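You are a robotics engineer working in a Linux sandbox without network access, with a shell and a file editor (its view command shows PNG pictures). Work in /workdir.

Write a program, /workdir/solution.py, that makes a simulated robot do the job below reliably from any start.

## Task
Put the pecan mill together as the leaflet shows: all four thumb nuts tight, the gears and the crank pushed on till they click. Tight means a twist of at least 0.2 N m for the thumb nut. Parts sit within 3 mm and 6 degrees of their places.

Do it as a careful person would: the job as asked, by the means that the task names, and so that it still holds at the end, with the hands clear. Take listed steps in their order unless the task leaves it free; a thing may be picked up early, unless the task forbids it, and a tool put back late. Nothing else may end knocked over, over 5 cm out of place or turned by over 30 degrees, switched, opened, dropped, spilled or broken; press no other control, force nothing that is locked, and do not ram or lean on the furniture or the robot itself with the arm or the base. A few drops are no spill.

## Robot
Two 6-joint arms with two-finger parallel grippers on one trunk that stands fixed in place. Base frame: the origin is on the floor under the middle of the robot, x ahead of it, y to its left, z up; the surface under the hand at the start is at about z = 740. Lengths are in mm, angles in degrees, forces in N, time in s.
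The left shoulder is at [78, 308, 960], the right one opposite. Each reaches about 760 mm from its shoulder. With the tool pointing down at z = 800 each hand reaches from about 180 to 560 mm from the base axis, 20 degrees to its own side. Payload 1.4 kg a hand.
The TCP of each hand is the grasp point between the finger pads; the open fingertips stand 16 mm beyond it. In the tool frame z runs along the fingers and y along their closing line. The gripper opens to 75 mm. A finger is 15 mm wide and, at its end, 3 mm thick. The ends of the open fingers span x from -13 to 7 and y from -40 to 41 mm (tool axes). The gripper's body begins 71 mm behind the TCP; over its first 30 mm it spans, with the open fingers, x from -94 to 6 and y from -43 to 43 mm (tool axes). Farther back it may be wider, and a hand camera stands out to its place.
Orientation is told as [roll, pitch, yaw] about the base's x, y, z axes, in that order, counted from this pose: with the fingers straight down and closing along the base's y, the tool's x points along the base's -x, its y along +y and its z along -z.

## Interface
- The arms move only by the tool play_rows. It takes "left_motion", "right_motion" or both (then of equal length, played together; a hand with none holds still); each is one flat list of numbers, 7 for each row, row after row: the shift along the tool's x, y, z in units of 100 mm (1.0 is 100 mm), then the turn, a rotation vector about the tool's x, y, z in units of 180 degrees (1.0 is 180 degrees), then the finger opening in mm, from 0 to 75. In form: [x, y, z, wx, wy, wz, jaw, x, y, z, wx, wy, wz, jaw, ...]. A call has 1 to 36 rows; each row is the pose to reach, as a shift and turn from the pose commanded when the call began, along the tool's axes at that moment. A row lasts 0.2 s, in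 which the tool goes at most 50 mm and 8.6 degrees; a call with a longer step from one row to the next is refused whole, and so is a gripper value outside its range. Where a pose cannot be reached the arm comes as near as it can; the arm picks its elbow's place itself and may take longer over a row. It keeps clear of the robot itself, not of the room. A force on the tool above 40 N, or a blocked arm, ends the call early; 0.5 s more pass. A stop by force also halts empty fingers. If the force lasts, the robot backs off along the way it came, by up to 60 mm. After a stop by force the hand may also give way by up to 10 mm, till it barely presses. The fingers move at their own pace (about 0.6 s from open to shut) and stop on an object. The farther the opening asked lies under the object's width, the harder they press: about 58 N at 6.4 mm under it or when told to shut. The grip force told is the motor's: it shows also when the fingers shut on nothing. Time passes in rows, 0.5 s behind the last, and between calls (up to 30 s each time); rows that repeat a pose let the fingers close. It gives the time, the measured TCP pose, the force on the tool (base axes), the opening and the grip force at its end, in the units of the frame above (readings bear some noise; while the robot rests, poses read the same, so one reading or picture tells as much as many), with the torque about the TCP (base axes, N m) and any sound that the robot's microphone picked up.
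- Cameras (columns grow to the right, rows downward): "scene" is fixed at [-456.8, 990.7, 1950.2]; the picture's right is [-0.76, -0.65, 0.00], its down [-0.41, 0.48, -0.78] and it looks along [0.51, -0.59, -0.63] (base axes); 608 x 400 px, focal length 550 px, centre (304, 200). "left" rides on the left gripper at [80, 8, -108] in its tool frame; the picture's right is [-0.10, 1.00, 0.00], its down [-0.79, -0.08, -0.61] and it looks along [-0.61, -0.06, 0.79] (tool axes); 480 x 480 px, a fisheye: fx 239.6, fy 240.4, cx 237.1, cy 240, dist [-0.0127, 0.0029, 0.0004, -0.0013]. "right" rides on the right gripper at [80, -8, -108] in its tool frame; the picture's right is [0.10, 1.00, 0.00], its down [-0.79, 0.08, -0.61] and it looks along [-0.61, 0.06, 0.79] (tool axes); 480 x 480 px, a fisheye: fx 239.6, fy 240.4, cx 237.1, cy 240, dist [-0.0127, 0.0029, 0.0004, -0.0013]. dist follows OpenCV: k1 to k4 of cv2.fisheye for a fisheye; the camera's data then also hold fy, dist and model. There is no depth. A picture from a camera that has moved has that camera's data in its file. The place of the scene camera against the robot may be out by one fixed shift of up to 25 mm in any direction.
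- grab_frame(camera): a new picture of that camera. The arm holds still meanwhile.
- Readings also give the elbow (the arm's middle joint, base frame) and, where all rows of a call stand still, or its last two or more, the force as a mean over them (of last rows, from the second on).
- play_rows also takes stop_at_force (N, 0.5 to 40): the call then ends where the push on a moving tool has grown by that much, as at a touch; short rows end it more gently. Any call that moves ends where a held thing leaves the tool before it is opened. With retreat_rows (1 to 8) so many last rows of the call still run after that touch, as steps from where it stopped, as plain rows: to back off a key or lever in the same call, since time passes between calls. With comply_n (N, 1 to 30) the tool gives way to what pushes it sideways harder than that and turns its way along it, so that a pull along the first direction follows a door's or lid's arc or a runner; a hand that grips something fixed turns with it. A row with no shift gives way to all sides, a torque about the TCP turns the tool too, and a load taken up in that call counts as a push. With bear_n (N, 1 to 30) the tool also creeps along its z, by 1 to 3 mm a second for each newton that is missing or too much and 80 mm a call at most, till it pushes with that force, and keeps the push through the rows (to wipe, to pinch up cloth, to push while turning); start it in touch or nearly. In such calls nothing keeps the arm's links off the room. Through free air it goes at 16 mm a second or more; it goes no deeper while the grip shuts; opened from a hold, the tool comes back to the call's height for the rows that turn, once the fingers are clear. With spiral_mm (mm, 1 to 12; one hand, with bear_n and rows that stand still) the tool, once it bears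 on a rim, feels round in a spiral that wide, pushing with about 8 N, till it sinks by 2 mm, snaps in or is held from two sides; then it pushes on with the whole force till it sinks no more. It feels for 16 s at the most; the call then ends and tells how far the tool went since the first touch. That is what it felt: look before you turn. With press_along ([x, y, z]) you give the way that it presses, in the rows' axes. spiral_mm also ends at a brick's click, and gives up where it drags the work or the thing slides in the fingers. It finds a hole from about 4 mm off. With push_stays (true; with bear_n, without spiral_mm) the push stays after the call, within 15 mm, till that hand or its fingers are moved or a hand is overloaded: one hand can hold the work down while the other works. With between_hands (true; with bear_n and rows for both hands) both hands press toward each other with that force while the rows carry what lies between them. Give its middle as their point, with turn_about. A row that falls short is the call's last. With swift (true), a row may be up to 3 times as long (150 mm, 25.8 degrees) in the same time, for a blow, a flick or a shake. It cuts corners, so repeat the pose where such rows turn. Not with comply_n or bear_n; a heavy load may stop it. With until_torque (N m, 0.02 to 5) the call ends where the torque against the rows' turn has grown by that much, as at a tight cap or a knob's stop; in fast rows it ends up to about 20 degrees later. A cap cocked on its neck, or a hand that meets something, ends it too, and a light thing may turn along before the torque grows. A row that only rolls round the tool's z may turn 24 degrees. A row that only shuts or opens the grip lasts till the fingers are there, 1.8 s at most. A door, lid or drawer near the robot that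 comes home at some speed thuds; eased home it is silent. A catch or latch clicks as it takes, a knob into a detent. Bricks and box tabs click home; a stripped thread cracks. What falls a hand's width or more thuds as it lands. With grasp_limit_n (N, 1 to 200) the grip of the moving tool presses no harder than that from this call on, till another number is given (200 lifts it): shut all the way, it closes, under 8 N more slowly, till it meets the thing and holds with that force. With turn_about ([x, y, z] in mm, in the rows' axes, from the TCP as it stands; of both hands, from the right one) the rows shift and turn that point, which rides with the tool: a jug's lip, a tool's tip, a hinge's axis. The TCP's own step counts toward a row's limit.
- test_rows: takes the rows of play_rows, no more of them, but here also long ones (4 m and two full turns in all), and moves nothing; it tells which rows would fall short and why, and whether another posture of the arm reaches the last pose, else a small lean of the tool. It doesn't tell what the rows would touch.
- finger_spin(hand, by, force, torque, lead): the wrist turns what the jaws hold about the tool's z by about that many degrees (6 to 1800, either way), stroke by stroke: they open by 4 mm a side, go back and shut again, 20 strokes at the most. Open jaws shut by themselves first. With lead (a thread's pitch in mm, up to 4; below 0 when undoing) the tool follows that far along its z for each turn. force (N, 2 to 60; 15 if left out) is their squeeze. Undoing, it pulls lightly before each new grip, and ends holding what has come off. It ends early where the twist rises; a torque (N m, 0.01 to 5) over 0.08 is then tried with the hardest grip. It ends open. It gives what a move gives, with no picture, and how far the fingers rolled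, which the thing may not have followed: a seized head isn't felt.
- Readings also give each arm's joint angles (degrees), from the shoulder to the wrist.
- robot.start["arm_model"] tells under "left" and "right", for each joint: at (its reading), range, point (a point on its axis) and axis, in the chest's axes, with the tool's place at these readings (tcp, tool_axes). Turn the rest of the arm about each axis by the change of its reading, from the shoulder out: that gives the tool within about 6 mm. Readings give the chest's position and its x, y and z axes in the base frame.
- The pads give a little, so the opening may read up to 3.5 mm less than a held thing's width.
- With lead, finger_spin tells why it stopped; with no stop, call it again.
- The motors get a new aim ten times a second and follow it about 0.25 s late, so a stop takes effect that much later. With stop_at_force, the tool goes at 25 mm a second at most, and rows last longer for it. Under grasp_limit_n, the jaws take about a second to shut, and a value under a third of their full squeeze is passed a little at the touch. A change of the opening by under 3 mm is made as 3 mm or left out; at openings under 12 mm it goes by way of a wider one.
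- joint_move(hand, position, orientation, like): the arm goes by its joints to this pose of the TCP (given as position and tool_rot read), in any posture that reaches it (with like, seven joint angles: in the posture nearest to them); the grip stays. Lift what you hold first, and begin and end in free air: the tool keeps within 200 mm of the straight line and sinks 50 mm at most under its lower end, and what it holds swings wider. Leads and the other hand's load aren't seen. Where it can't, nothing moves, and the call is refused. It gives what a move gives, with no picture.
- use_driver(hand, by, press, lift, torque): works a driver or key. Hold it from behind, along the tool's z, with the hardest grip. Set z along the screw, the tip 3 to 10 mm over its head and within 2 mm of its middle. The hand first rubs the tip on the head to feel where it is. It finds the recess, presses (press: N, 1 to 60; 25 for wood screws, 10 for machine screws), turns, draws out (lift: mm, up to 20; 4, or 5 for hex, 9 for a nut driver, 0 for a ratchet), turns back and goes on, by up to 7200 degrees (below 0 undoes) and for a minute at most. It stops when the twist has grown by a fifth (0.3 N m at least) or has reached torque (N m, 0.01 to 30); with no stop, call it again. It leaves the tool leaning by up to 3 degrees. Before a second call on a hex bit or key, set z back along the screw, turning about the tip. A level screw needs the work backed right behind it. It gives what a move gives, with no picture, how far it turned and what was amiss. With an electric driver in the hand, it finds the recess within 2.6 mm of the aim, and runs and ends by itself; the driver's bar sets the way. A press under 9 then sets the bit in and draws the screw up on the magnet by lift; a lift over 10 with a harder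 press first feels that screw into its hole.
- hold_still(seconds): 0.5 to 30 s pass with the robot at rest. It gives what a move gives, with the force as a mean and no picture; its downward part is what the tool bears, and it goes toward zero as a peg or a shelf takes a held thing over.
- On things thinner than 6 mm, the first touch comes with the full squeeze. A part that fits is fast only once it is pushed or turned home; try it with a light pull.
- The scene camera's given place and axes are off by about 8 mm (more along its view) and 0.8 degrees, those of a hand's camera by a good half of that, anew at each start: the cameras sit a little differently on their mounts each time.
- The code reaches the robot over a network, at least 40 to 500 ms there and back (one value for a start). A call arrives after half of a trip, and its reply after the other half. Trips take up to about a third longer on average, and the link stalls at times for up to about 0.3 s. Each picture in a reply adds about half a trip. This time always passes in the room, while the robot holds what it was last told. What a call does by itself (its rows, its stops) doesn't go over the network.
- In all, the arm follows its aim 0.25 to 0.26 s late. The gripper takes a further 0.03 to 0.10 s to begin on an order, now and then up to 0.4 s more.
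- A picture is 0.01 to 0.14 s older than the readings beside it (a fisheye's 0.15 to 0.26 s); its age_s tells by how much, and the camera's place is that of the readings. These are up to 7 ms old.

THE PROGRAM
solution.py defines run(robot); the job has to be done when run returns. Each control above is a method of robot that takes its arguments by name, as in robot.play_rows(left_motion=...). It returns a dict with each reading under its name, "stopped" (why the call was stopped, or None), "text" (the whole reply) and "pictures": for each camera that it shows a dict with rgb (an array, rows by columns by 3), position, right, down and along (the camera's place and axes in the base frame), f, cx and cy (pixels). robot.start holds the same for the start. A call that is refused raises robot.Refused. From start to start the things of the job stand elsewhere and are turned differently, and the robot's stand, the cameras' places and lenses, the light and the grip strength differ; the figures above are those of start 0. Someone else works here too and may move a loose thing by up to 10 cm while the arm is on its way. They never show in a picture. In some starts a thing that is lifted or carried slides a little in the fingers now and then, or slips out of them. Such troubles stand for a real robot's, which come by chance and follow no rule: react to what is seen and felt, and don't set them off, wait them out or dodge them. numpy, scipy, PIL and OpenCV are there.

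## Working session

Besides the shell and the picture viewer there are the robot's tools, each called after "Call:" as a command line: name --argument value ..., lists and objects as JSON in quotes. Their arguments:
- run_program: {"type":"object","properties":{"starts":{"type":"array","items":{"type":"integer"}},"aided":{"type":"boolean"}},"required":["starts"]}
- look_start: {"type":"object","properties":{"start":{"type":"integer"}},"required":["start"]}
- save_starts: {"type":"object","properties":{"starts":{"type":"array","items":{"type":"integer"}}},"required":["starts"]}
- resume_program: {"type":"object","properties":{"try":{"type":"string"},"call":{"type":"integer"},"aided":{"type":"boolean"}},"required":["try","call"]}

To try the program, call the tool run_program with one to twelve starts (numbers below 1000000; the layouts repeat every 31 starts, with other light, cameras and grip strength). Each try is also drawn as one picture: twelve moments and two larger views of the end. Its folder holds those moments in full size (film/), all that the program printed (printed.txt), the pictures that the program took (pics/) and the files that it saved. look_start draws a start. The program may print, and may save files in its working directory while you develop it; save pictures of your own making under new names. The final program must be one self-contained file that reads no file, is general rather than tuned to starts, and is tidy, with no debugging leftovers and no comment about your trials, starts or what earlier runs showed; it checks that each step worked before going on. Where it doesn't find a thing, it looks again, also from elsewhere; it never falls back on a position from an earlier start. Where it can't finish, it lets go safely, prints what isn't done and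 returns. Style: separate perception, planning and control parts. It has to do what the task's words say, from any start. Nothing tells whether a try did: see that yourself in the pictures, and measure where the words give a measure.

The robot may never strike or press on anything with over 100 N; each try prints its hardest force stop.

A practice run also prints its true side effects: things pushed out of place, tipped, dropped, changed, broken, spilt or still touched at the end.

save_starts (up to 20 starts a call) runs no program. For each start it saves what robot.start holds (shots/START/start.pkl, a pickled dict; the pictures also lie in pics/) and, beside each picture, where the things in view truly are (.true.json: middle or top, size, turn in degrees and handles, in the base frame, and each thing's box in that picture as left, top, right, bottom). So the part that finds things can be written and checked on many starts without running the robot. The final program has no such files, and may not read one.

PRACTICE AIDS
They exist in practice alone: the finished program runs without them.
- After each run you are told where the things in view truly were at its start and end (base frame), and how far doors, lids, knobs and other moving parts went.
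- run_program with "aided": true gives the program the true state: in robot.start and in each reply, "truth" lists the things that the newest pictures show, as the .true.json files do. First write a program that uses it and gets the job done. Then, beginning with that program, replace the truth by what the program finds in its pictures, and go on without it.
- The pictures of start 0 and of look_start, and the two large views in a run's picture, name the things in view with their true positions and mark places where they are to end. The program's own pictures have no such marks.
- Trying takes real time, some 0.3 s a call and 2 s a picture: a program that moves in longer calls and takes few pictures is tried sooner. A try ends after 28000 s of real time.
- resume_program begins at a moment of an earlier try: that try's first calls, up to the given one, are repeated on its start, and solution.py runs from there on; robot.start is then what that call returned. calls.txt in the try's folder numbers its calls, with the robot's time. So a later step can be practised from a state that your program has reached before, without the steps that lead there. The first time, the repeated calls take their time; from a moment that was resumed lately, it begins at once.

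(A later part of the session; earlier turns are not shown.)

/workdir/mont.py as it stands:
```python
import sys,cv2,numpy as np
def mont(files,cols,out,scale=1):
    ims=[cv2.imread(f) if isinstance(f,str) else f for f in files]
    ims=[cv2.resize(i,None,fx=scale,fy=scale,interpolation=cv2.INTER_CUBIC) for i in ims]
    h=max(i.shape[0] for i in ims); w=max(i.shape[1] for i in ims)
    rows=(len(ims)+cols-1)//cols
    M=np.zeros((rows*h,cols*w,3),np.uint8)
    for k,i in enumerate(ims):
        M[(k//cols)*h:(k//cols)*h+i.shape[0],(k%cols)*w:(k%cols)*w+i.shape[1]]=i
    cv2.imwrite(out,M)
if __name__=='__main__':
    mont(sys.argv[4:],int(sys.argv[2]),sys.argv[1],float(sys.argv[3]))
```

```bash
cd /workdir; cat src/45_kit.py src/50_planning.py src/60_control.py
```

```text
# ---------------------------------------------------------------- planning: how parts are held and where they go

Grip = namedtuple("Grip", "tool width cost")
Rest = namedtuple("Rest", "place period")  # a part's place over a spot of the bench, and the turn that leaves it alike
SPINS = np.array([spin(Z, a) for a in range(0, 360, 15)])
FINGER_PADS = ((-3, 0, 0), (-1, 0, 8))


def carried(poses, balls):
    """The balls at each of the poses."""
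    centres = balls[:, :3] @ poses[..., :3, :3].swapaxes(-1, -2) + poses[..., None, :3, 3]
    return np.concatenate([centres, np.broadcast_to(balls[:, 3:], centres.shape[:-1] + (1,))], axis=-1)


def pinches(spot, closing, width, pads=FINGER_PADS, cost=0.0, either_way=False):
    """Grips with the pads on a spot of a part, closing along an axis, the fingers coming from all round it."""
    y = unit(closing)
    x = unit(np.cross(y, Z if abs(y[2]) < 0.9 else X))
    base = pose(spot, np.c_[x, y, np.cross(x, y)])
    return [Grip(base @ spin(Z, flip) @ spin(Y, angle) @ shift(*np.negative(pad)), width, cost + pad[2] / 16)
            for flip in ((0, 180) if either_way else (0,)) for angle in range(0, 360, 10) for pad in pads]


class Kind:
    """A kind of part: its shape, the turns that leave it alike, the ways that it can lie, and the grips that it allows."""

    def __init__(self, name, pieces, turns, rests, grips, pass_mark, weight, pitch=2.0, lift=0.3):
        self.name, self.shape, self.turns, self.rests = name, Shape(pieces, pitch), np.array(turns), rests
        self.pass_mark, self.weight, self.lift = pass_mark, weight, lift
        skin = Shape(pieces, 7.0).outline(1e4 * unit((1, 2, 3)))[0]
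        self.balls = np.c_[skin, np.full(len(skin), 1.5)]
        self.grips = [g for g in grips if self._clears(carried(g.tool, hand_balls(g.width + 6)))]

    def _clears(self, balls):
        return np.min(self.shape.depth(balls[:, :3]) - balls[:, 3]) > 0.3


@lru_cache(maxsize=None)
def hand_balls(jaw):
    """Balls (x, y, z, radius; tool axes) that fill the fingers, the gripper's body and its camera."""
    balls = []
    sections = np.array(FINGER[::-1])
    for z in (14, 11, 7, 3, -1, -5, -10, -15, -21, -28, -36, -46, -58):
        back, front, thick = [np.interp(z, sections[:, 0], sections[:, k]) for k in (1, 2, 3)]
        for x in np.linspace(back + thick / 2, front - thick / 2, 5):
            balls += [(x, side * (jaw + thick) / 2, z, thick / 2) for side in SIGNS]
    balls += [(x, y, -82, 17) for x in (-82, -56, -30, -5) for y in (-32, -11, 11, 32)]
    balls += [(-44, 0, z, 38) for z in (-110, -135, -166)] + [(x, 0, -110, 13) for x in (5, 20, 35, 50, 65)]
    return np.array(balls + [(80, y, -108, 24) for y in (-8, 8)])


def bearing_kind(paint, height, notched_on_top):
    grips = [g for x, cost in ((0, 0), (-8, 0.3), (8, 0.3), (-28, 2), (28, 2))
             for g in pinches((x, 0, height - 7), Y, 10, ((-3, 0, 8),), cost)]
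    rests = [Rest(shift(), 180), Rest(shift(y=height / 2, z=5) @ LEVEL, 360)]
    return Kind(f"{paint} bearing", bearing_pieces(paint, height, notched_on_top), SPINS[::12], rests, grips, 0.76, 0.2, lift=3)


def roller_kind(name, paint, crank_end):
    ends = [Grip(pose((dx, 0, 24), np.diag([-1, 1, -1])) @ spin(Z, flip), 65, 0) for flip in (0, 180) for dx in (-3, 0, 3)]
    return Kind(name, roller_pieces(paint, crank_end), [spin(Y, a) for a in range(0, 360, 6)], [Rest(shift(z=29), 360)],
                ends + pinches((0, 0, 0), X, 36, ((-3, 0, 2),), 1), 0.63, 3.0, lift=4)


def hopper_kind():
    wall = pinches((0, -35.5, 48), (0, 0.984, 0.179), 3.2, ((-3, 0, 2),), either_way=True)
    grips = wall + [g._replace(tool=spin(Z, 90) @ g.tool) for g in wall]
    return Kind("hopper", hopper_pieces(), SPINS[::12], [Rest(shift(), 180)], grips, 0.7, 3.4, pitch=3)


def box_kind():
    grips = [g for i in SIGNS for g in pinches((i * 33.9, -22, 32), X, 3.2, ((-3, 0, 3),), either_way=True)]
    grips += [g for i in SIGNS for g in pinches((i * 19, -39.4, 32), Y, 3.2, ((-3, 0, 3),), 0.5, either_way=True)]
    grips += pinches((0, -54, 21), X, 15, cost=1, either_way=True)
    return Kind("catch box", box_pieces(), SPINS[:1], [Rest(shift(), 360)], grips, 0.64, 0.8, pitch=3)


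def gear_kind(paint, weight):
    grips = pinches((0, 0, 16), Y, 20, ((-1, 0, 9), (0, 0, 11)))
    return Kind(f"{paint} gear", gear_pieces(paint), SPINS, [Rest(shift(), 0)], grips, 0.72, weight)


def crank_kind():
    rests = [Rest(shift(y=30, z=10.6) @ spin(Y, 90 * i) @ shift(z=-20), 360) for i in SIGNS] + [Rest(shift(y=30), 360)]
    grips = pinches((0, -59, 32), Y, 20, ((-3, 0, 6), (-3, 0, 9)), either_way=True)
    return Kind("crank", crank_pieces(), SPINS[:1], rests, grips, 0.76, 0.8)


def knobbed_kind(name, pieces, height, width):
    grips = [g for a in (0, 30, 60) for g in pinches((0, 0, height), turn(Z, a) @ Y, width)]
    return Kind(name, pieces, SPINS[::6], [Rest(shift(), 90)], grips, 0.76, 0.3)


BOX, HOPPER, CRANK = box_kind(), hopper_kind(), crank_kind()
WHITE, BLUE = bearing_kind("white", 25, True), bearing_kind("blue", 34.5, False)
BLACK_ROLLER, SILVER_ROLLER = roller_kind("black roller", "black", False), roller_kind("silver roller", "silver", True)
BLACK_GEAR, BRASS_GEAR = gear_kind("black", 0.3), gear_kind("brass", 1.0)
GUARD, LID = knobbed_kind("finger guard", guard_pieces(), 37, 13.6), knobbed_kind("hopper lid", lid_pieces(), 31, 24)
NUT = Kind("thumb nut", nut_pieces(), SPINS, [Rest(shift(), 0)], pinches((0, 0, 11), Y, 26, ((0, 0, 7), (0, 0, 10))), 0.97, 0.1)
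KIT = {BLUE: 2, BRASS_GEAR: 1, BLACK_GEAR: 1, HOPPER: 1, LID: 1, BLACK_ROLLER: 1, SILVER_ROLLER: 1, CRANK: 1, GUARD: 1, NUT: 4,
       BOX: 1, WHITE: 2}  # those that are easiest to tell come first

# A seat: the part's kind, its place in the mill's axes, the way that it comes from (up to where it is free),
# and how far short of its place the hand lets it go.
Seat = namedtuple("Seat", "kind place lead short")
BOX_SEAT = Seat(BOX, shift(0, -23, FLOOR), -95 * Y, 48)
WHITE_SEATS = [Seat(WHITE, shift(0, y, SILL), 68 * Z, 0) for y in (SLOT_Y, -SLOT_Y)]
ROLLER_SEATS = [Seat(kind, shift(x, 0, AXLE_Z), 45 * Z, 0) for kind, x in ((BLACK_ROLLER, -AXLE_X), (SILVER_ROLLER, AXLE_X))]
BLUE_SEATS = [Seat(BLUE, shift(0, y, AXLE_Z), 43 * Z, 0) for y in (SLOT_Y, -SLOT_Y)]
HOPPER_SEAT = Seat(HOPPER, shift(z=TOP), 28 * Z, 0)
NUT_SEATS = [Seat(NUT, shift(x, y, TOP + PLATE + 1), 24 * Z, 7) for x, y in STUDS]
GEAR_SEATS = [Seat(BLACK_GEAR, shift(-AXLE_X, -55, AXLE_Z) @ LEVEL, -26 * Y, 0),
              Seat(BRASS_GEAR, shift(AXLE_X, -55, AXLE_Z) @ LEVEL, -43 * Y, 0)]
CRANK_SEAT = Seat(CRANK, shift(AXLE_X, -75, AXLE_Z) @ LEVEL, -24 * Y, 0)
GUARD_SEAT = Seat(GUARD, shift(z=155), 63 * Z, 0)
LID_SEAT = Seat(LID, shift(z=202), 20 * Z, 0)
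LEAFLET = [BOX_SEAT, *WHITE_SEATS, *ROLLER_SEATS, *BLUE_SEATS, HOPPER_SEAT, *NUT_SEATS, *GEAR_SEATS, CRANK_SEAT, GUARD_SEAT, LID_SEAT]
# ---------------------------------------------------------------- planning: clearances, grips and routes

ROBOT = Shape([Piece(p.corners) for p in [box((-90, 155), (-440, 440), (825, 895)), box((-80, 70), (-75, 75), (890, 1700))]
               + [barrel(68, (890, 1030), arm_base(side)[:2]) for side in SIGNS]])


def arm_balls(side, joints):
    """Balls along the forearm and the wrist."""
    shares = np.array([[0, 1, 0, 0], [0, 0.75, 0.25, 0], [0, 0.5, 0.5, 0], [0, 0.25, 0.75, 0], [0, 0, 1, 0], [0, 0, 0.5, 0.5]])
    centres = shares @ chain(side, joints)[0]
    return np.concatenate([centres, np.full(centres.shape[:-1] + (1,), 52.0)], axis=-1)


def clearance(balls, obstacles, enough=30.0, floor=TABLE):
    """For each set of balls its least distance from the bench top and the obstacles (shapes with their places)."""
    least = np.minimum(enough, (balls[..., 2] - balls[..., 3]).min(axis=-1) - floor)
    low, high = (balls[..., :3] - balls[..., 3:]).min(axis=1) - enough, (balls[..., :3] + balls[..., 3:]).max(axis=1) + enough
    for shape, place in obstacles:
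        corners = apply(place, shape.corners)
        sets = np.flatnonzero((least > -3) & np.all((low < corners.max(0)) & (high > corners.min(0)), axis=1))
        if len(sets):
            local, radii = apply(inv(place), balls[sets, :, :3]), balls[sets, :, 3]
            room = np.maximum(shape.corners.min(0) - local, local - shape.corners.max(0)).max(axis=-1) - radii
            near = room < least[sets, None]
            room[near] = np.maximum(room[near], shape.depth(local[near]) - radii[near])
            least[sets] = np.minimum(least[sets], room.min(axis=-1))
    return least


def strain(arm, ways, jaw, obstacles, least=1.0):
    """How awkward each way (a row of tool poses) is for an arm: infinite where it cannot be gone."""
    joints = arm.joints(ways)
    room = leeway(joints).min(axis=-1) - np.where(np.ptp(joints, axis=-2).max(axis=-1) > 70, 99, 0)
    free = np.where(room > 2, 30.0, -99.0)
    for k in range(ways.shape[1]):
        left = np.flatnonzero(free > least)
        for some in np.array_split(left, len(left) // 200 + 1) if len(left) else ():
            balls = np.concatenate([carried(ways[some, k], hand_balls(jaw)), arm_balls(arm.side, joints[some, k])], axis=1)
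            free[some] = np.minimum(free[some], clearance(balls, obstacles))
    return np.where(free > least, 8 / np.maximum(room, 1) + 4 / np.maximum(free - least + 1.5, 1), np.inf)


def shifted(tools, steps):
    """Each tool pose moved by each of the steps (base axes)."""
    return np.array([shift(*step) for step in steps]) @ tools[:, None]


def backed(tools, distances):
    """Each tool pose drawn back along its fingers by each of the distances."""
    return tools[:, None] @ np.array([shift(z=-d) for d in distances])


def route(arm, start, goal, balls, obstacles):
    """Joint waypoints from start to goal that keep a hand's balls clear, or None."""
    def room(joints):
        tools = arm.tool(joints)
        return clearance(np.concatenate([carried(tools, balls), arm_balls(arm.side, joints)], axis=1), obstacles)

    def passable(way, wanted):
        steps = np.vstack([np.linspace(a, b, int(abs(b - a).max() / 2) + 2) for a, b in zip(way, way[1:])])
        needs = np.min([end + 1.5 * abs(steps - joints).max(axis=1) - 2 for end, joints in zip(ends, (start, goal))], axis=0)
        return np.all(room(steps) >= np.minimum(needs, wanted))

    ends = room(np.array([start, goal]))
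    lift = np.array([0, -1.0, 0, 0, 0, 0])
    ways = [[start, start + a * lift, goal + b * lift, goal] for a in (0, 8, 18, 32) for b in (0, 8, 18, 32)]
    chance = np.random.default_rng(0)
    for _ in range(120):
        detours = [end + 15 * lift + chance.normal(0, 14, 6) for end in (start, goal)]
        ways.append([start, *np.clip(detours, LIMITS[:, 0] + 3, LIMITS[:, 1] - 3), goal])
    ways = [way for way in ways if min(leeway(way[1]), leeway(way[2])) >= min(2, leeway(start), leeway(goal))]
    ways.sort(key=lambda way: np.linalg.norm(np.diff(way, axis=0), axis=1).sum())
    for wanted in (25, 12):
        for way in ways:
            if passable(way, wanted):
                return [b for a, b in zip(way, way[1:]) if abs(b - a).max() > 0] or [goal]
    return None


SURVEY = np.array([[-28, 11, 99, 71, 90, -28], [-21, 40, 57, 71, 89, 59], [14, 38, 60, 67, 91, -76],
                   [42, 32, 68, 68, 91, -28], [26, 39, 58, 68, 89, 66], [21, 7, 103, 70, 90, 21]], float)
PARK = np.array([-45, 0, 105, 70, 90, -15], float)
OVERHEAD = 955.0


def lookouts(arm, target, distances, lowest=OVERHEAD):
    """Joint positions at which a hand's camera sees a spot clear of the fingers."""
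    sight = np.array([-0.31, 0, 0.95])
    tools = np.array([pose(target, turn(Z, yaw) @ turn(Y, 180 + pitch) @ turn(X, roll)) @ shift(*-far * sight - arm.mount[:3, 3])
                      for yaw in range(0, 360, 20) for pitch in (-50, -35, -20, -5, 10) for roll in (-30, -15, 0, 15, 30)
                      for far in distances])
    joints = arm.joints(tools)
    balls = np.concatenate([carried(tools, hand_balls(75)), arm_balls(arm.side, joints)], axis=1)
    return joints[(leeway(joints) > 6) & ((balls[..., 2] - balls[..., 3]).min(axis=1) > lowest - 18)]


def spread_out(choices, taken, count):
    """So many of the choices, each as unlike the taken ones as can be."""
    taken = list(taken)
    for _ in range(count if len(choices) else 0):
        taken.append(choices[np.linalg.norm(choices[:, None] - np.array(taken), axis=2).min(axis=1).argmax()])
        yield taken[-1]


def grip_strains(arm, kind, places, ways, slack, obstacles, wanted=None):
    """For each grip of a kind of part and each of its places, the strain of the ways that go with the grip."""
    strains = np.full((len(kind.grips), len(places)), np.inf)
    tools, widths, _ = map(np.array, zip(*kind.grips))
    for width in set(widths):
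        some = np.flatnonzero((widths == width) & (True if wanted is None else wanted))
        poses = (places @ tools[some, None]).reshape(-1, 4, 4)
        found = np.full(len(poses), np.inf)
        reached = np.flatnonzero(leeway(arm.joints(poses)) > 2) if len(some) else []
        if len(reached):
            found[reached] = strain(arm, ways(poses[reached]), min(OPEN, width + slack), obstacles)
        strains[some] = found.reshape(len(some), len(places))
    return strains


def pick_ways(tools):
    return np.concatenate([backed(tools, (0, 15, 35, 55)), shifted(tools, [40 * Z])], axis=1)


def seat_places(seat):
    """Where a part may be let go for a seat, in the mill's axes."""
    return shift(*seat.short * unit(seat.lead)) @ seat.place @ (SPINS if seat.kind is CRANK else seat.kind.turns)


def seat_strains(arm, seat, mill, obstacles, wanted=None):
    lead = mill[:3, :3] @ (seat.lead + (12 - seat.short) * unit(seat.lead))

    def ways(tools):
        return np.concatenate([shifted(tools, [lead * share for share in (0, 0.12, 0.25, 0.5, 1)]), backed(tools, (20, 50))], axis=1)

    return grip_strains(arm, seat.kind, mill @ seat_places(seat), ways, 5, obstacles, wanted)
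# ---------------------------------------------------------------- control

STIFFNESS = np.array([80.0, 80.0, 80.0, 10.0, 10.0, 10.0])  # N m a radian
FRICTION = np.array([0.22, 0.7, 0.42, 0.45, 0.45, 0.45])  # degrees by which each joint trails its aim


class Hand:
    """One arm's link to the robot. Poses are true ones; `aim` is what the soft joints were last told."""

    def __init__(self, robot, name):
        self.robot, self.name, self.arm = robot, name, Arm(SIDES[name])
        self.side, self.reply, self.jaw = self.arm.side, robot.start, OPEN
        self.aim, self.goal, self.load, self.trim = self.joints, self.joints, np.zeros(4), np.zeros(6)
        self.told_mount = inv(self.read_pose) @ View(robot.start["pictures"][name]).told
        self.arm.mount = self.told_mount

    def read(self, what):
        return np.array(self.reply[f"{self.name}_{what}"], float)

    @property
    def read_pose(self):
        rotation = Rotation.from_euler("xyz", self.read("tool_rot"), degrees=True).as_matrix()
        return pose(self.read("position"), rotation * (-1, 1, -1))

    @property
    def joints(self):
        told = np.delete(self.read("joint angles"), 2)
        return told + np.clip(np.nan_to_num(solve(self.side, self.read_pose) - told), -0.05, 0.05)

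    @property
    def tool(self):
        return self.arm.tool(self.joints)

    @property
    def width(self):
        return float(self.read("grip_width"))

    def rows(self, aims, jaws):
        here = inv(chain(self.side, self.aim)[1])
        steps = [pose_step(here @ tool) for tool in chain(self.side, np.array(aims))[1]]
        return np.c_[np.array(steps) / (100, 100, 100, 180, 180, 180), jaws].ravel().tolist()

    def fine_steps(self, aims, last, millimetres=48.0, degrees=8.4):
        """For each aim the steps through joint space, each short enough for a row, that lead to it."""
        steps = []
        for aim in aims:
            for count in range(1, 200):
                way = last + np.linspace(0, 1, count + 1)[:, None] * (aim - last)
                tools = chain(self.side, way)[1]
                far, wide = np.max([gap(a, b) for a, b in zip(tools, tools[1:])], axis=0)
                if far < millimetres and wide < degrees:
                    break
            steps.append(way[1:])
            last = aim
        return steps

    def play(self, aims, jaw=None, **options):
        """Runs through joint aims, with one opening for all or for each; False if the robot stopped on the way."""
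        steps = self.fine_steps(np.clip(aims, LIMITS[:, 0], LIMITS[:, 1]), self.aim)
        jaws = np.broadcast_to(np.clip(self.jaw if jaw is None else jaw, 0, OPEN), len(steps))
        aims, jaws = np.vstack(steps), np.repeat(jaws, [len(s) for s in steps])
        for k in range(0, len(aims), 36):
            rows = slice(k, k + 36)
            self.reply = self.robot.play_rows(**{f"{self.name}_motion": self.rows(aims[rows], jaws[rows])}, **options)
            self.aim, self.jaw = aims[rows][-1], float(jaws[rows][-1])
            if self.reply["stopped"] or "out of reach" in self.reply["text"]:
                self.aim = self.goal = self.joints
                return False
        return True

    def follow(self, way, force=(0, 0, 0), twist=0.0, jaw=None, **options):
        """Runs through joint positions, aiming beyond each by the joints' friction, the load and a force to push with."""
        aims, at, lead = [], self.joints, np.zeros(6)
        for joints in way:
            moving = abs(joints - at) > 0.08
            at, lead = np.where(moving, joints, at), np.where(moving, np.sign(joints - at) * FRICTION, lead)
            rates = jacobian(self.side, joints)
            lever = (chain(self.side, joints)[1][:3, :3] @ self.load[:3]) / 1000
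            wrench = np.r_[force + self.load[3] * Z, np.cross(lever, self.load[3] * Z)]
            aims.append(joints + lead + self.trim + np.degrees(rates.T @ wrench / STIFFNESS))
        self.goal = np.array(way[-1])
        return self.play(aims, jaw, **options)

    def travel(self, waypoints, jaw=None):
        """Goes through joint waypoints, slowing down at the end."""
        self.trim = np.zeros(6)
        way = list(np.vstack(self.fine_steps(waypoints, self.goal, 35, 6.5)))
        before = way[-2] if len(way) > 1 else self.goal
        return self.follow(way[:-1] + [before + (way[-1] - before) * s for s in (0.55, 0.8, 0.93, 1.0)], jaw=jaw)

    def glide(self, *tools, pace=4.0, **options):
        """Moves the tool straight through poses, so many mm a row."""
        way = []
        for start, end in zip([self.arm.tool(self.goal), *tools], tools):
            far, wide = gap(start, end)
            way += [blend(start, end, s) for s in np.linspace(0, 1, int(max(far, 2 * wide) / pace) + 2)[1:]]
        return self.follow(self.arm.joints(np.array(way + way[-1:])), **options)

    def arrive(self, tool, way_in, within=0.8):
        """Comes to a pose along a short way, again and again, trimming the aim by what it misses."""
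        across = np.eye(3) - 0.75 * np.outer(unit(way_in), unit(way_in))
        for _ in range(4):
            self.glide(shift(*-way_in) @ tool, tool, pace=3)
            miss = np.linalg.norm(across @ (self.tool - tool)[:3, 3])
            if miss < within:
                break
            self.trim = self.trim + 0.8 * np.clip(self.goal - self.joints, -1.5, 1.5)
        return miss

    def grip(self, jaw, **options):
        return self.play([self.aim] * 2, jaw, **options)

    def look(self):
        view = View(self.robot.grab_frame(camera=self.name)["pictures"][self.name])
        view.joints = solve(self.side, view.told @ inv(self.told_mount))
        view.hand = (hand_shape(round(self.width)), inv(self.arm.mount), 1.5)
        return view
```

```bash
cd /workdir; cat dev/x.py; echo ------; cat dev/y.py; echo -----; cat dev/dat.py; echo ----; cat dev/lib.py; echo ----; cat dev/inv.py
```

```text
# helpers for experiments (appended after src)
import pickle,time
np.set_printoptions(precision=2,suppress=True,linewidth=200)
def R_(roll,pitch,yaw): return Rotation.from_euler('xyz',[roll,pitch,yaw],degrees=True).as_matrix()*(-1,1,-1)
def redness(v):
    r,g,b=np.moveaxis(v.rgb,2,0); return np.clip(((r-g)/(r+g+12)-0.25)*10,-1,1).astype(np.float32)
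def lookpose(target,dist,pitch,yaw,roll=0,off=18):
    R=R_(roll,pitch,yaw); d=R@np.array([-np.sin(np.radians(off)),0,np.cos(np.radians(off))])
    return pose(np.array(target)-d*dist-R@np.array([80,0,-108.]),R)
def mountfit(hand,pic):
    v=View(pic); g=inv(hand.told_mount); f=fit_shape(v,hand_shape(75),g,camera_doubt(g,3.5,.3),reaches=(14,10,6,3,2)); hand.arm.mount=inv(f.place); return f.score
def seemill(cal,hand,screens=(),v=None,learn=True):
    v=v or hand.look(); g,d=cal.expect(hand.arm,v.joints); sc=[v.hand,*screens]
    ev=redness(v); ev[cv2.dilate(silhouette(v,*v.hand[:2]),np.ones((3,3)))>0]=0
    best=fit_shape(v,FRAME,g,d*4,sc,reaches=(8,5,3,2,2))
    if best.score<.55:
      for roll in (0,-4,4):
        p,_=slide_onto(v,FRAME,pose(rotation=turn(g[:3,3],roll))@g,ev,50)
        f=fit_shape(v,FRAME,g,d*4,sc,reaches=(12,8,5,3,2,2),start=p)
        if f.score>best.score: best=f
    print('mill',hand.name,round(best.score,2),best.count,pose_step(inv(g)@best.place))
    if learn and best.score>.45: cal.learn(hand.arm,v.joints,best)
    return v,hand.arm.tool(v.joints)@hand.arm.mount@best.place
def odd(h): return [l for l in h.reply['text'].split('\n') if not l.startswith(('left_','right_','time','chest')) and 'joints allow' not in l]
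def rep(h,tag=''):
    print(tag,h.name,h.reply['time'],'off',h.tool[:3,3]-h.arm.tool(h.goal)[:3,3],'dq',h.aim-h.joints,'F',h.reply.get(h.name+'_mean force',h.read('force')),h.read('wrist_torque'),'w',h.width,h.read('gripper_force'),*odd(h))
def goto(h,T,jaw=None):
    q=h.arm.joints(T); assert leeway(q)>1,q
    if not h.travel([q],jaw): rep(h,'STOP')
def truth(robot,name=None):
    t=robot.grab_frame(camera='scene')['truth']; t=t['things'] if isinstance(t,dict) else t
    return [x for x in t if name is None or name in x['name']]
def setup(robot,W):
    L,R=Hand(robot,'left'),Hand(robot,'right'); cal=Calibration([L.arm,R.arm]); cal.reset_mill(W,1,.5)
    for h in (L,R): print(mountfit(h,robot.start['pictures'][h.name])); h.park=h.arm.joints(pose((250,480*h.side,1000),R_(0,0,30*h.side))); h.travel([h.park])
    for h in (L,R):
        for dist,pitch,yaw,roll in ((330,-35,40,0),(270,-10,0,15),(270,-15,85,-10),(250,-25,35,0)):
            T=lookpose(W[:3,3]+(0,0,90),dist,pitch,-yaw*h.side,roll*h.side)
            if leeway(h.arm.joints(T))>3: goto(h,T); h.play([h.aim]); seemill(cal,h)
        h.travel([h.park]); print(h.arm.errors)
    return L,R,cal
------
KINDS={k.name:k for k in (BOX,WHITE,BLUE,BLACK_ROLLER,SILVER_ROLLER,HOPPER,NUT,BLACK_GEAR,BRASS_GEAR,CRANK,GUARD,LID)}
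class Part:
    def __init__(s,kind,place): s.kind,s.place,s.seat=kind,place,None
def from_truth(t):
    k=KINDS[t['name']]; x,y,z=t['centre']; P=flat_pose(x,y,t['yaw'],t['foot_top_z'][0])
    if 'roller' in k.name: P=flat_pose(x,y,t['yaw'],z)@shift(0,10 if k is BLACK_ROLLER else 18.5,0)
    if k is CRANK: P=flat_pose(x,y,t['yaw'],750.6)@spin(Y,90)@shift(0,29.3,-23)
    return Part(k,P)
PICS=[]; WEIGHT={'black roller':3,'silver roller':3,'hopper':3.4,'brass gear':1,'crank':.8}
def note(v,items,tag):
    im=cv2.resize(np.clip(v.rgb[:,:,::-1]*1.2,0,255).astype(np.uint8),None,fx=2,fy=2,interpolation=cv2.INTER_CUBIC)
    for k,it in enumerate(items):
        p,t=visible_edges(v,it[0],it[1],it[2] if len(it)>2 else ())
        for u,w in (v.project(apply(it[1],p))+.5)*2-.5: cv2.circle(im,(int(u*8),int(w*8)),5,[(0,255,0),(255,255,0),(255,0,255)][k%3],-1,cv2.LINE_AA,3)
    cv2.putText(im,tag,(5,25),0,.8,(255,255,255),2); cv2.imwrite(f'n{len(PICS):03d}.jpg',im); PICS.append(tag)
class X_:
    def __init__(s,robot,W,L,R,cal,parts): s.robot,s.L,s.R,s.cal,s.parts=robot,L,R,cal,parts
    def obs(s,*without):
        return [(ROBOT,np.eye(4)),(FRAME,s.cal.mill)]+[(p.kind.shape,s.cal.mill@p.seat.place if p.seat else p.place) for p in s.parts if p not in without and (p.place is not None or p.seat)]
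    def go(s,h,T,jaw=None,held=None):
        jaw=h.jaw if jaw is None else jaw; balls=hand_balls(round(max(jaw,h.width)))
        if held: balls=np.vstack([balls,carried(inv(held.grip),held.kind.balls)])
        w=route(h.arm,h.goal,h.arm.joints(T) if T.shape==(4,4) else T,balls,s.obs(held)); assert w is not None
        if not h.travel(w,jaw): rep(h,'STOP')
    def plan(s,part,seat,hands=None,ok=lambda g:True,pref=lambda T:0):
        k=part.kind; best=(np.inf,); obs=s.obs(part); W=s.cal.mill; gt=SPINS if k is CRANK else k.turns
        for h in hands or (s.L,s.R):
            for w in {g.width for g in k.grips}:
                G=[g for g in k.grips if g.width==w and ok(g)]
                if not G: continue
                tools=np.array([g.tool for g in G])
                P=(part.place@k.turns[None]@tools[:,None]).reshape(-1,4,4)
                a=strain(h.arm,np.concatenate([backed(P,(0,15,35,55)),shifted(P,[40*Z])],1),min(75,w+14),obs).reshape(len(G),-1)
                Q=(W@seat.place@gt[None]@tools[:,None]).reshape(-1,4,4); Q[~np.repeat(np.isfinite(a.min(1)),len(gt)),2,3]=3000
                b=(strain(h.arm,np.concatenate([shifted(Q,[W[:3,:3]@seat.lead*f for f in (0,.15,.3,.6,1)]),backed(Q,(20,50))],1),min(75,w+5),obs)+[pref(T) for T in Q]).reshape(len(G),-1)
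                c=a.min(1)+b.min(1)+[g.cost for g in G]; j=c.argmin()
                if c[j]<best[0]: best=(c[j],h,G[j]._replace(tool=k.turns[a[j].argmin()]@G[j].tool),seat.place@gt[b[j].argmin()]@inv(k.turns[a[j].argmin()]))
        assert np.isfinite(best[0]),k.name
        print('plan',k.name,round(best[0],2),best[1].name,best[2].width,'z',(part.place@best[2].tool)[:3,2],'->',(W@best[3]@best[2].tool)[:3,2]); return best[1:]
    def see(s,h,part,v=None):
        v=v or h.look(); cam=h.arm.tool(v.joints)@h.arm.mount; g=inv(cam)@part.place; A=adjoint(pose(rotation=part.place[:3,:3].T))
        sc=[v.hand,(FRAME,inv(cam)@s.cal.mill,1)]
        D=A@spread(8,8,.2,.3,.3,4)@A.T+camera_doubt(g,.1,.25); f=max([fit_shape(v,part.kind.shape,g,D,sc,(6,4,3,2),p) for p in [g]+likely_shifts(v,part.kind.shape,g,sc,20)],key=lambda f:f.score)
        print('see',part.kind.name,round(f.score,2),f.count,pose_step(inv(g)@f.place)); note(v,[(part.kind.shape,f.place,sc)],'see'); part.place=cam@f.place; return f
    def inhand(s,h,part,v=None,wide=1):
        v=v or h.look(); g=inv(part.grip@h.arm.mount); A=adjoint(part.grip)
        f=fit_shape(v,part.kind.shape,g,A@spread(2,.4,2,1.5,4,1.5)@A.T*wide,[v.hand],(4,3,2) if part.kind.shape.radius<30 else (10,6,3,2)); old=part.grip
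        part.grip=inv(h.arm.mount@f.place); print('inhand',round(f.score,2),f.count,pose_step(inv(old)@part.grip)); return v,f
    def pick(s,h,part,g,lift=50):
        jaw=min(75,g.width+14); s.go(h,part.place@g.tool@shift(z=-55),jaw); s.see(h,part)
        h.glide(part.place@g.tool@shift(z=-12),pace=8); s.see(h,part); h.glide(part.place@g.tool,pace=3); rep(h,'at'); part.grip=inv(part.place)@h.tool; part.grip=part.grip@shift(y=-inv(part.grip)[1,:]@np.r_[g.tool[:3,3],1]*-1)
        h.grip(0); rep(h,'grip'); s.weigh(h,part); h.glide(shift(z=lift)@h.arm.tool(h.goal),pace=6); rep(h,'lift'); h.play([h.aim]*4); rep(h,'lifted'); part.place=None
        v,f=s.inhand(h,part); note(v,[(part.kind.shape,f.place,[v.hand])],'held')
    def weigh(s,h,part): h.load=np.r_[apply(inv(part.grip),part.kind.shape.centre),WEIGHT.get(part.kind.name,0.2)]
    def servo(s,h,part,target,n=2,way=-10*Z):
        for k in range(n):
            v=h.look(); sc=[(part.kind.shape,inv(part.grip@h.arm.mount),2)]+[(p.kind.shape,inv(h.arm.tool(v.joints)@h.arm.mount)@s.cal.mill@p.seat.place,1) for p in s.parts if p.seat]
            _,W=seemill(s.cal,h,sc,v); _,f=s.inhand(h,part,v); T=W@target@part.grip; cam=h.arm.tool(v.joints)@h.arm.mount
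            note(v,[(part.kind.shape,f.place,[v.hand]),(FRAME,inv(cam)@W,[v.hand]+sc)],'servo'); e=pose_step(inv(target)@inv(W)@h.tool@inv(part.grip)); print('err',e)
            print('arrive',h.arrive(T,W[:3,:3]@way),h.trim)
        return W
    def where(s,h,part,W,goal,tag=''): print('  part',tag,pose_step(inv(goal)@inv(W)@h.tool@inv(part.grip)),end=' '); rep(h)
    def release(s,h,part,seat,w):
        h.grip(min(75,w+7)); h.load=np.zeros(4); h.trim=np.zeros(6); part.seat=seat; h.glide(h.arm.tool(h.goal)@shift(z=-55),pace=5); note(h.look(),[],'after')
        W=s.cal.mill
        for t in truth(s.robot,part.kind.name): print('  truth',apply(inv(W),t['centre']),t['yaw'],t['tilt'],t['foot_top_z'])
    def put(s,part,seat,pace=3,force=3,**kw):
        h,g,goal=s.plan(part,seat,**kw); o=s.L if h is s.R else s.R; s.go(o,o.park); s.pick(h,part,g); hover=shift(*seat.lead)@goal
        s.go(h,s.cal.mill@shift(*12*unit(seat.lead))@hover@part.grip,held=part); W=s.servo(h,part,hover,way=-10*unit(seat.lead)); s.where(h,part,W,goal,'hover')
        for f in (.75,.5,.25,0):
            h.glide(W@shift(*seat.lead*f)@goal@part.grip,pace=pace); s.where(h,part,W,goal,f)
        h.glide(W@goal@part.grip,force=-force*W[:3,:3]@unit(seat.lead)); s.where(h,part,W,goal,'push'); note(h.look(),[],'in'); h.glide(h.tool)
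        s.release(h,part,seat,g.width)
    def seek(s,h,part,P,out,force=1.5,R=5,turns=3,tw=1.0,n=34,phase=0):
        # P: part pose in base, out: unit direction out of the seat
        u=unit(np.cross(out,(.3,.5,.8))); v=np.cross(out,u); t=np.linspace(0,1,n+1)[1:]; a=2*np.pi*turns*t+phase; r=R*np.sqrt(t); r[-2:]*=(.5,0)
        tools=[pose(P[:3,3]+rr*(np.cos(aa)*u+np.sin(aa)*v),turn(out,tw*rr/R*np.sin(1.7*aa))@P[:3,:3])@part.grip for aa,rr in zip(a,r)]
        return h.follow(h.arm.joints(np.array(tools)),force=-force*out)
    def stroke(s,h,part,P,a0,a1,w,press=1,last=False):
        # P: nut pose in base; turns from a0 down to a1 (clockwise from above)
        n=int(abs(a1-a0)/7)+1; T=lambda a:P@spin(Z,a)@part.grip
        h.follow(h.arm.joints(np.array([T(a) for a in np.linspace(a0,a1,n+1)[1:]]+[T(a1)])),force=-press*Z)
    def get(s,name,k=0): return [p for p in s.parts if p.kind.name==name][k]
def begin(robot):
    tr=robot.start['truth']; tr=tr['things'] if isinstance(tr,dict) else tr; f=[t for t in tr if 'frame' in t['name']][0]; W=flat_pose(*f['centre'][:2],f['yaw'],740)@shift(0,4,0)
    L,R,cal=setup(robot,W); return X_(robot,W,L,R,cal,[from_truth(t) for t in tr if t['name'] in KINDS])
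def save(x):
    pickle.dump(dict(cal=(x.cal.state,x.cal.doubt),hands=[(h.aim,h.goal,h.load,h.jaw,h.arm.mount,h.told_mount,h.park) for h in(x.L,x.R)],parts=[(p.kind.name,p.place,None if p.seat is None else p.seat[1:],getattr(p,'grip',None)) for p in x.parts]),open('state.pkl','wb'))
def restore(robot,run):
    import glob; d=pickle.load(open(glob.glob(f'/workdir/runs/{run}*/state.pkl')[0],'rb')); H=[]
    for n,v in zip(('left','right'),d['hands']):
        h=object.__new__(Hand); h.robot,h.name,h.arm,h.side=robot,n,Arm(SIDES[n]),SIDES[n]; h.reply=robot.hold_still(seconds=.5); h.aim,h.goal,h.load,h.jaw,h.arm.mount,h.told_mount,h.park=v; h.trim=np.zeros(6); h.load=h.load if len(h.load)==4 else np.zeros(4); H.append(h)
    cal=Calibration([h.arm for h in H]); cal.state,cal.doubt=d['cal']
    for h in H: h.arm.errors=cal._errors(h.arm,cal.state).copy()
    parts=[]
    for n,pl,se,gr in d['parts']: p=Part(KINDS[n],pl); p.seat=se and Seat(p.kind,*se); p.grip=gr; parts.append(p)
    return X_(robot,None,*H,cal,parts)
-----
exec(open('/workdir/dev/lib.py').read())
def unpack(p): return dict(p,rgb=cv2.imdecode(p['rgb'],1))
def data(n):
    d=pickle.load(open(f'/workdir/data/{n}.pkl','rb')); d['start']['pictures']={k:unpack(v) for k,v in d['start']['pictures'].items()}
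    for l in d['log']: l['pic']=unpack(l['pic'])
    return d
def read_pose(r,n): return pose(r[n+'_position'],Rotation.from_euler('xyz',r[n+'_tool_rot'],degrees=True).as_matrix()*(-1,1,-1))
def views_of(d):
    st=d['start']; arms={n:Arm(SIDES[n],inv(read_pose(st,n))@camera_pose(st['pictures'][n])) for n in SIDES}
    V=[]
    for n in SIDES: v=View(st['pictures'][n],arms[n],st[n+'_grip_width']); v.tag='start'; V.append(v)
    for l in d['log']: v=View(l['pic'],arms[l['hand']],l['width']); v.tag=l['tag']; V.append(v)
    return list(arms.values()),V
def true_mill(d):
    f=[t for t in d['things'] if 'mill frame' in t['name']][0]; return flat_pose(*f['centre'][:2],f['yaw'],740)@shift(0,4,0)
def pool(f,items):
    import multiprocessing as mp
    cv2.setNumThreads(1)
    with mp.get_context('fork').Pool(2) as P: return P.map(f,items,1)
ALL=list(range(64,95))
import os
def calibrated(n,fresh=False):
    d=data(n); arms,V=views_of(d); cal=Calibration(arms); fn=f'/workdir/data/cal{n}.pkl'
    if fresh or not os.path.exists(fn):
        for a in arms: a.mount=inv(max([fit_mount(v) for v in V if v.arm is a and v.tag in('start','park')],key=lambda f:f.score).place)
        m=find_mill([v for v in V if v.tag=='mill'],spot_mill([v for v in V if v.tag!='mill'])[0],cal)
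        pickle.dump(([(a.mount,a.errors,cal.doubts[a]) for a in arms],m.first,m.step,[(arms.index(s.arm),s.joints,s.place,s.weight) for s in cal.sightings]),open(fn,'wb'))
    A,first,step,S=pickle.load(open(fn,'rb')); m=Landmark(first); m.step=step if len(step)==4 else np.insert(step,2,0)
    for a,(mo,e,db) in zip(arms,A): a.mount,a.errors,cal.doubts[a]=mo,e,db
    cal.sightings=[Sighting(arms[k],j,m,p,w) for k,j,p,w in S]
    return d,V,cal,m
def true_parts(d,m):
    G=m.place@inv(true_mill(d)); K={k.name:k for k in globals().values() if isinstance(k,Kind)}; out=[]
    for t in d['things']:
        if t['name'] not in K: continue
        k=K[t['name']]; x,y,z=t['centre']; P=flat_pose(x,y,t['yaw'],t['foot_top_z'][0])
        if 'roller' in k.name: P=flat_pose(x,y,t['yaw'],z)@shift(0,10 if k is BLACK_ROLLER else 18.5,0)
        if k is CRANK: P=flat_pose(x,y,t['yaw'],750.6)@spin(Y,90)@shift(0,29.3,-23) if t['tilt']>45 else flat_pose(x,y,t['yaw'],740)@shift(0,29.3,0)
        if k is BOX: P=P
        if 'bearing' in k.name and t['tilt']>45: P=flat_pose(x,y,t['yaw'],745)@spin(X,90)@shift(z=-k.shape.centre[2])
        out.append((k,G@P))
    return out
----
import glob,pickle,json,sys,time
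sys.path[:0]=['/workdir/dev','/workdir']
for _f in sorted(glob.glob('/workdir/src/*.py')):
    exec(compile(open(_f).read(),_f,'exec'),globals())
from mont import mont
def draw(view,items,s=3,crop=None,raw=None,gain=1,label=None,pad=20):
    """items: (shape,place[,screens])"""
    im=np.clip((view.rgb if raw is None else raw.astype(np.float32))[:,:,::-1]*gain,0,255).astype(np.uint8)
    im=cv2.resize(im,None,fx=s,fy=s,interpolation=cv2.INTER_CUBIC); allp=[]
    cols=[(0,255,0),(255,255,0),(255,0,255),(0,255,255),(255,128,0)]
    for k,it in enumerate(items):
        p,t=visible_edges(view,it[0],it[1],it[2] if len(it)>2 else ())
        px=(view.project(apply(it[1],p))+.5)*s-.5; allp.append(px)
        for u,v in px: cv2.circle(im,(int(round(u*8)),int(round(v*8))),6,cols[k%5],-1,cv2.LINE_AA,3)
    if crop=='auto':
        a=np.vstack(allp)
        if len(a): lo=np.maximum(a.min(0)-pad*s,0).astype(int); hi=(a.max(0)+pad*s).astype(int); im=im[lo[1]:hi[1],lo[0]:hi[0]]
    elif crop: im=im[int(crop[1]*s):int(crop[3]*s),int(crop[0]*s):int(crop[2]*s)]
    im=np.ascontiguousarray(im)
    if label: cv2.putText(im,label,(4,16),0,.5,(255,255,255),3); cv2.putText(im,label,(4,16),0,.5,(0,0,0),1)
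    return im
def fitto(im,w,h):
    k=min(w/im.shape[1],h/im.shape[0]); return cv2.resize(im,None,fx=k,fy=k,interpolation=cv2.INTER_AREA if k<1 else cv2.INTER_CUBIC)
def load(run,name='log.pkl'): return pickle.load(open(glob.glob(f'/workdir/runs/{run}*')[0]+'/'+name,'rb'))
np.set_printoptions(precision=2,suppress=True,linewidth=160)
def dims(build,P,views,places,free,doubt=None,rounds=(4,3,2,2),screens=None,sig=2.0,guesses=None,verbose=True):
    """Joint fit of model dimensions and per-view places."""
    P=dict(P); P0=dict(P); places=list(places); guesses=guesses or list(places); doubt=spread(20,20,20,5,5,5) if doubt is None else doubt
    n=len(free); m=len(views)
    for reach in rounds:
        S=Shape(build(P)); pert=[]
        for k in free:
            Q=dict(P); Q[k]+=0.01; pcs=build(Q); pert.append((np.vstack([p.edges for p in pcs]),np.vstack([p.limbs for p in pcs])))
        data=[]
        for i,v in enumerate(views):
            eye=inv(places[i])[:3,3]; pts,tg=S.outline(eye); dp=[]
            for E_,L_ in pert:
                T=object.__new__(Shape); T.limbs=L_ if L_.shape==S.limbs.shape else S.limbs; E_=E_ if E_.shape==S.edges.shape else S.edges
                T.points=E_[S.index,0]+(E_[S.index,1]-E_[S.index,0])*S.share[:,None]; T.tangents=S.tangents
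                q=T.outline(eye)[0]; dp.append((q-pts)/0.01 if q.shape==pts.shape else 0*pts)
            keep=v.covers(v.project(apply(places[i],pts)))&~S.hides(pts,eye)&(abs(np.sum(unit(pts-eye)*tg,1))<.97)
            for sc,at,mg in (screens[i] if screens else ()):
                keep&=~sc.hides(apply(inv(at)@places[i],pts),inv(at)[:3,3],mg)
            px,nr,rt=edge_geometry(v,places[i],pts[keep],tg[keep]); off,w=find_edges(v,px,nr,reach)
            J=np.zeros((keep.sum(),n+6*m)); J[:,n+6*i:n+6*i+6]=rt
            for k in range(n): J[:,k]=np.sum(rt[:,:3]*dp[k][keep],1)
            data.append((J,off,w))
        J,off,w=[np.vstack(x) for x in zip(*data)]
        pr=np.zeros((n+6*m,)*2); dr=np.zeros(n+6*m); pr[:n,:n]=np.eye(n)/sig**2; dr[:n]=[P[k]-P0[k] for k in free]
        for i in range(m):
            s=slice(n+6*i,n+6*i+6); pr[s,s]=np.linalg.inv(doubt if np.ndim(doubt)==2 else doubt[i]); dr[s]=pose_step(inv(guesses[i])@places[i])
        st=np.zeros(n+6*m)
        for width in np.geomspace(.5*reach,.6,8):
            ms=off-(J@st)[:,None]; vo=w*np.exp(-.5*(ms/width)**2); vo/=vo.sum(1,keepdims=True)+.2
            H=J.T@(J*vo.sum(1)[:,None])/width**2*.3
            st+=np.linalg.solve(H+pr,J.T@(vo*ms).sum(1)/width**2*.3-pr@(dr+st))
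        for k,name in enumerate(free): P[name]+=st[k]
        places=[places[i]@step_pose(st[n+6*i:n+6*i+6]) for i in range(m)]
    sd=np.sqrt(np.diag(np.linalg.inv(H+pr)))
    if verbose: print(' '.join(f'{k}={P[k]:.2f}({sd[i]:.2f})' for i,k in enumerate(free)),' rms',np.sqrt((vo*ms**2).sum()/vo.sum()).round(2))
    return P,places
----
exec(open('/workdir/dev/dat.py').read())
[stencils(k,r) for k in KIT for r in range(len(k.rests))]
def f(n):
    d,V,cal,m=calibrated(n); t=time.process_time(); th=[(FRAME,m.place),(CHEST,np.eye(4))]; pv=PaintVotes(V,th); P=[]; out=f'{n}'
    for k,c in KIT.items():
        F=find_parts(k,c,pv,V,th,cal)
        if len(F)<c: out+=f' MISSING {k.name} {c-len(F)}'
        for x in F:
            L=Landmark(x.place,k.lift); P.append((k,L,x.score)); th.append((k.shape,x.place))
            for v,ft in x.sightings:
                if ft.score>.45: cal.add(v,L,ft)
    cal.solve(3); T=true_parts(d,m); E=[]
    for k,Q in T:
        c=[(np.linalg.norm((apply(L.place,k.shape.centre)-apply(Q,k.shape.centre))[:2]),L,s) for kk,L,s in P if kk is k]
        if not c: continue
        dd,L,s=min(c,key=lambda x:x[0]); ang=min(gap(L.place@tn,Q)[1] for tn in k.turns); dz=(apply(L.place,k.shape.centre)-apply(Q,k.shape.centre))[2]; E.append(dd)
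        if dd>12 or (ang>10 and k is not CRANK) or abs(dz)>4 or s<1.03: out+=f' | {k.name} d{dd:.0f} a{ang:.0f} z{dz:.1f} s{s:.2f} at {Q[:2,3].round()}'
    B=bare_share(V,th[:2]); im=cv2.cvtColor(np.uint8(255*B)[::-1,::-1],cv2.COLOR_GRAY2BGR)
    for k,L,s in P+[(FRAME,m,1)]:
        p=apply(L.place,getattr(k,'shape',k).corners); cv2.polylines(im,[cv2.convexHull(np.int32(np.c_[(720-p[:,1])/4-1,(900-p[:,0])/4-1]))],1,(0,0,255))
    cv2.putText(im,str(n),(4,190),0,.5,(0,255,0),1)
    pickle.dump(([(a.mount,a.errors) for a in cal.arms],m.place,[(k.name,L.place,s) for k,L,s in P],B),open(f'/workdir/data/inv{n}.pkl','wb'))
    return out+f' med {np.median(E):.1f} t {time.process_time()-t:.0f}',im
R=pool(f,[int(a) for a in sys.argv[1:]] or ALL); print('\n'.join(r[0] for r in R)); mont([r[1] for r in R],5,'/workdir/v/a.jpg')
```

View /workdir/start0/pics/000_scene.png

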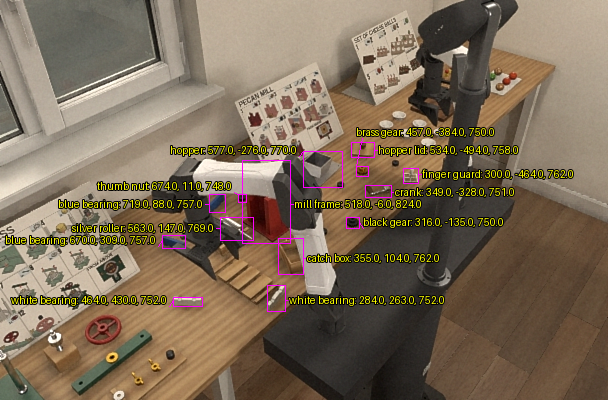

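```bash
cd /workdir; cat dev/d1.py; ls runs | tail -20; ls runs/029_start90; cat mont.py; ls v | head -30; cat dev/e13.py; cat dev/e12.py
```

```text
def run(robot):
    T=lambda r:(r['truth']['things'] if isinstance(r['truth'],dict) else r['truth'])
    L,R=Hand(robot,'left'),Hand(robot,'right'); log=[]; things=list(T(robot.start))
    def pack(pic): return dict(pic,rgb=cv2.imencode('.png',np.asarray(pic['rgb'],np.uint8))[1])
    def snap(h,tag):
        r=robot.grab_frame(camera=h.name); things.extend(T(r)); log.append(dict(hand=h.name,tag=tag,pic=pack(r['pictures'][h.name]),width=h.width,joints=h.joints))
    for h in (L,R): h.travel([PARK]); snap(h,'park')
    for h in (L,R):
        for q in SURVEY:
            if not h.travel([q],4): rep(h,'STOP')
            snap(h,'survey')
        f=[t for t in things if 'mill frame' in t['name']][0]
        for q in spread_out(lookouts(h.arm,np.r_[f['centre'][:2],830],(250,300,360)),SURVEY,4):
            w=route(h.arm,h.goal,q,hand_balls(75),[(ROBOT,np.eye(4)),(Shape([box((-500,1500),(-900,900),(700,925))]),np.eye(4))])
            if w is None: print('noroute'); continue
            if not h.travel(w): rep(h,'STOP')
            snap(h,'mill')
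        h.travel(route(h.arm,h.goal,PARK,hand_balls(75),[(ROBOT,np.eye(4)),(Shape([box((-500,1500),(-900,900),(700,925))]),np.eye(4))]))
    st={k:v for k,v in robot.start.items() if k!='truth'}; st['pictures']={k:pack(v) for k,v in st['pictures'].items()}
    pickle.dump(dict(start=st,log=log,things=list({(t['name'],tuple(t['centre'])):t for t in things}.values())),open('survey.pkl','wb'))
027_start75
028_start76
028_start77
028_start78
028_start79
028_start80
028_start81
028_start82
028_start83
028_start84
028_start85
028_start86
028_start87
029_start88
029_start89
029_start90
029_start91
029_start92
029_start93
029_start94
calls.txt
film
film.png
pics
printed.txt
solution.py
survey.pkl
import sys,cv2,numpy as np
def mont(files,cols,out,scale=1):
    ims=[cv2.imread(f) if isinstance(f,str) else f for f in files]
    ims=[cv2.resize(i,None,fx=scale,fy=scale,interpolation=cv2.INTER_CUBIC) for i in ims]
    h=max(i.shape[0] for i in ims); w=max(i.shape[1] for i in ims)
    rows=(len(ims)+cols-1)//cols
    M=np.zeros((rows*h,cols*w,3),np.uint8)
    for k,i in enumerate(ims):
        M[(k//cols)*h:(k//cols)*h+i.shape[0],(k%cols)*w:(k%cols)*w+i.shape[1]]=i
    cv2.imwrite(out,M)
if __name__=='__main__':
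    mont(sys.argv[4:],int(sys.argv[2]),sys.argv[1],float(sys.argv[3]))
a.jpg
a.png
b.png
c.png
def run(robot):
    x=restore(robot,'024'); x.cal.loosen_mill(3,1)
    def tr(name): print('     ',[(t['name'],t['centre'],t['yaw'],t['tilt'],t['foot_top_z']) for t in truth(robot) if name in t['name'] or 'frame' in t['name'] or name=='gear' and 'roller' in t['name']])
    p=x.get('black gear'); p.seat=None; p.place=flat_pose(254,-117,0,740); seat=GEAR_SEATS[0]
    h,g,goal=x.plan(p,seat); o=x.L if h is x.R else x.R; x.go(o,o.park); x.pick(h,p,g); hover=shift(*seat.lead)@goal
    x.go(h,x.cal.mill@shift(*12*unit(seat.lead))@hover@p.grip,held=p); W=x.servo(h,p,hover,way=-10*unit(seat.lead)); x.where(h,p,W,goal,'hover')
    out=W[:3,:3]@unit(seat.lead); L=np.linalg.norm(seat.lead); dep=lambda:pose_step(inv(goal)@inv(W)@h.tool@inv(p.grip))[2]
    h.glide(shift(*out*(L-10))@W@goal@p.grip,pace=2); x.where(h,p,W,goal,'touch')
    for k in range(3):
        d=dep(); x.seek(h,p,shift(*out*d)@W@goal,out,2,3+k,tw=2,phase=2*k); x.where(h,p,W,goal,'seek'); note(h.look(),[],'seek')
        if dep()<L-12: break
    tr('gear')
    for F in (3,5,7,9,10,11,12,13,14):
        d=dep(); h.follow([h.arm.joints(shift(*out*max(0,d-4))@W@goal@p.grip)]*6,force=-F*out); x.where(h,p,W,goal,F)
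        if 'snap' in h.reply['text']: break
    tr('gear'); note(h.look(),[],'in'); h.glide(h.tool); x.release(h,p,seat,g.width)
    for name,seat in (('finger guard',GUARD_SEAT),('hopper lid',LID_SEAT)):
        x.put(x.get(name),seat); tr(name[-3:])
    save(x)
    h=x.R; W=x.cal.mill; T=pose(apply(W,(115,0,45)),R_(20,0,0))
    x.go(h,shift(y=-30,z=30)@T,0); h.glide(T); h.glide(shift(y=160)@T,force=12*Y); rep(h); tr('lid'); h.glide(shift(y=-60)@h.tool)
def run(robot):
    x=restore(robot,'019')
    def tr(name): print('     ',[(t['name'],t['centre'],t['yaw'],t['tilt']) for t in truth(robot) if name in t['name'] or 'frame' in t['name'] or 'roller' in t['name']])
    try:
      for name,seat in (('black gear',GEAR_SEATS[0]),('brass gear',GEAR_SEATS[1])):
        p=x.get(name); h,g,goal=x.plan(p,seat); o=x.L if h is x.R else x.R; x.go(o,o.park); x.pick(h,p,g); hover=shift(*seat.lead)@goal
        x.go(h,x.cal.mill@shift(*12*unit(seat.lead))@hover@p.grip,held=p); W=x.servo(h,p,hover,way=-10*unit(seat.lead)); x.where(h,p,W,goal,'hover')
        out=W[:3,:3]@unit(seat.lead); L=np.linalg.norm(seat.lead); dep=lambda:pose_step(inv(goal)@inv(W)@h.tool@inv(p.grip))[2]
        h.glide(shift(*out*(L-10))@W@goal@p.grip,pace=2); x.where(h,p,W,goal,'touch')
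        for k in range(3):
            d=dep(); x.seek(h,p,shift(*out*d)@W@goal,out,2,4+k,tw=2,phase=2*k); x.where(h,p,W,goal,'seek'); note(h.look(),[],'seek')
            if dep()<L-12: break
        tr(name)
        for F in (3,6,9,12,15,18,21,24):
            d=dep(); h.follow([h.arm.joints(shift(*out*max(0,d-6))@W@goal@p.grip)]*6,force=-F*out); x.where(h,p,W,goal,F); tr(name)
            if 'click' in h.reply['text']: break
        note(h.look(),[],'in'); h.glide(h.tool); x.release(h,p,seat,g.width)
    finally: save(x)
```

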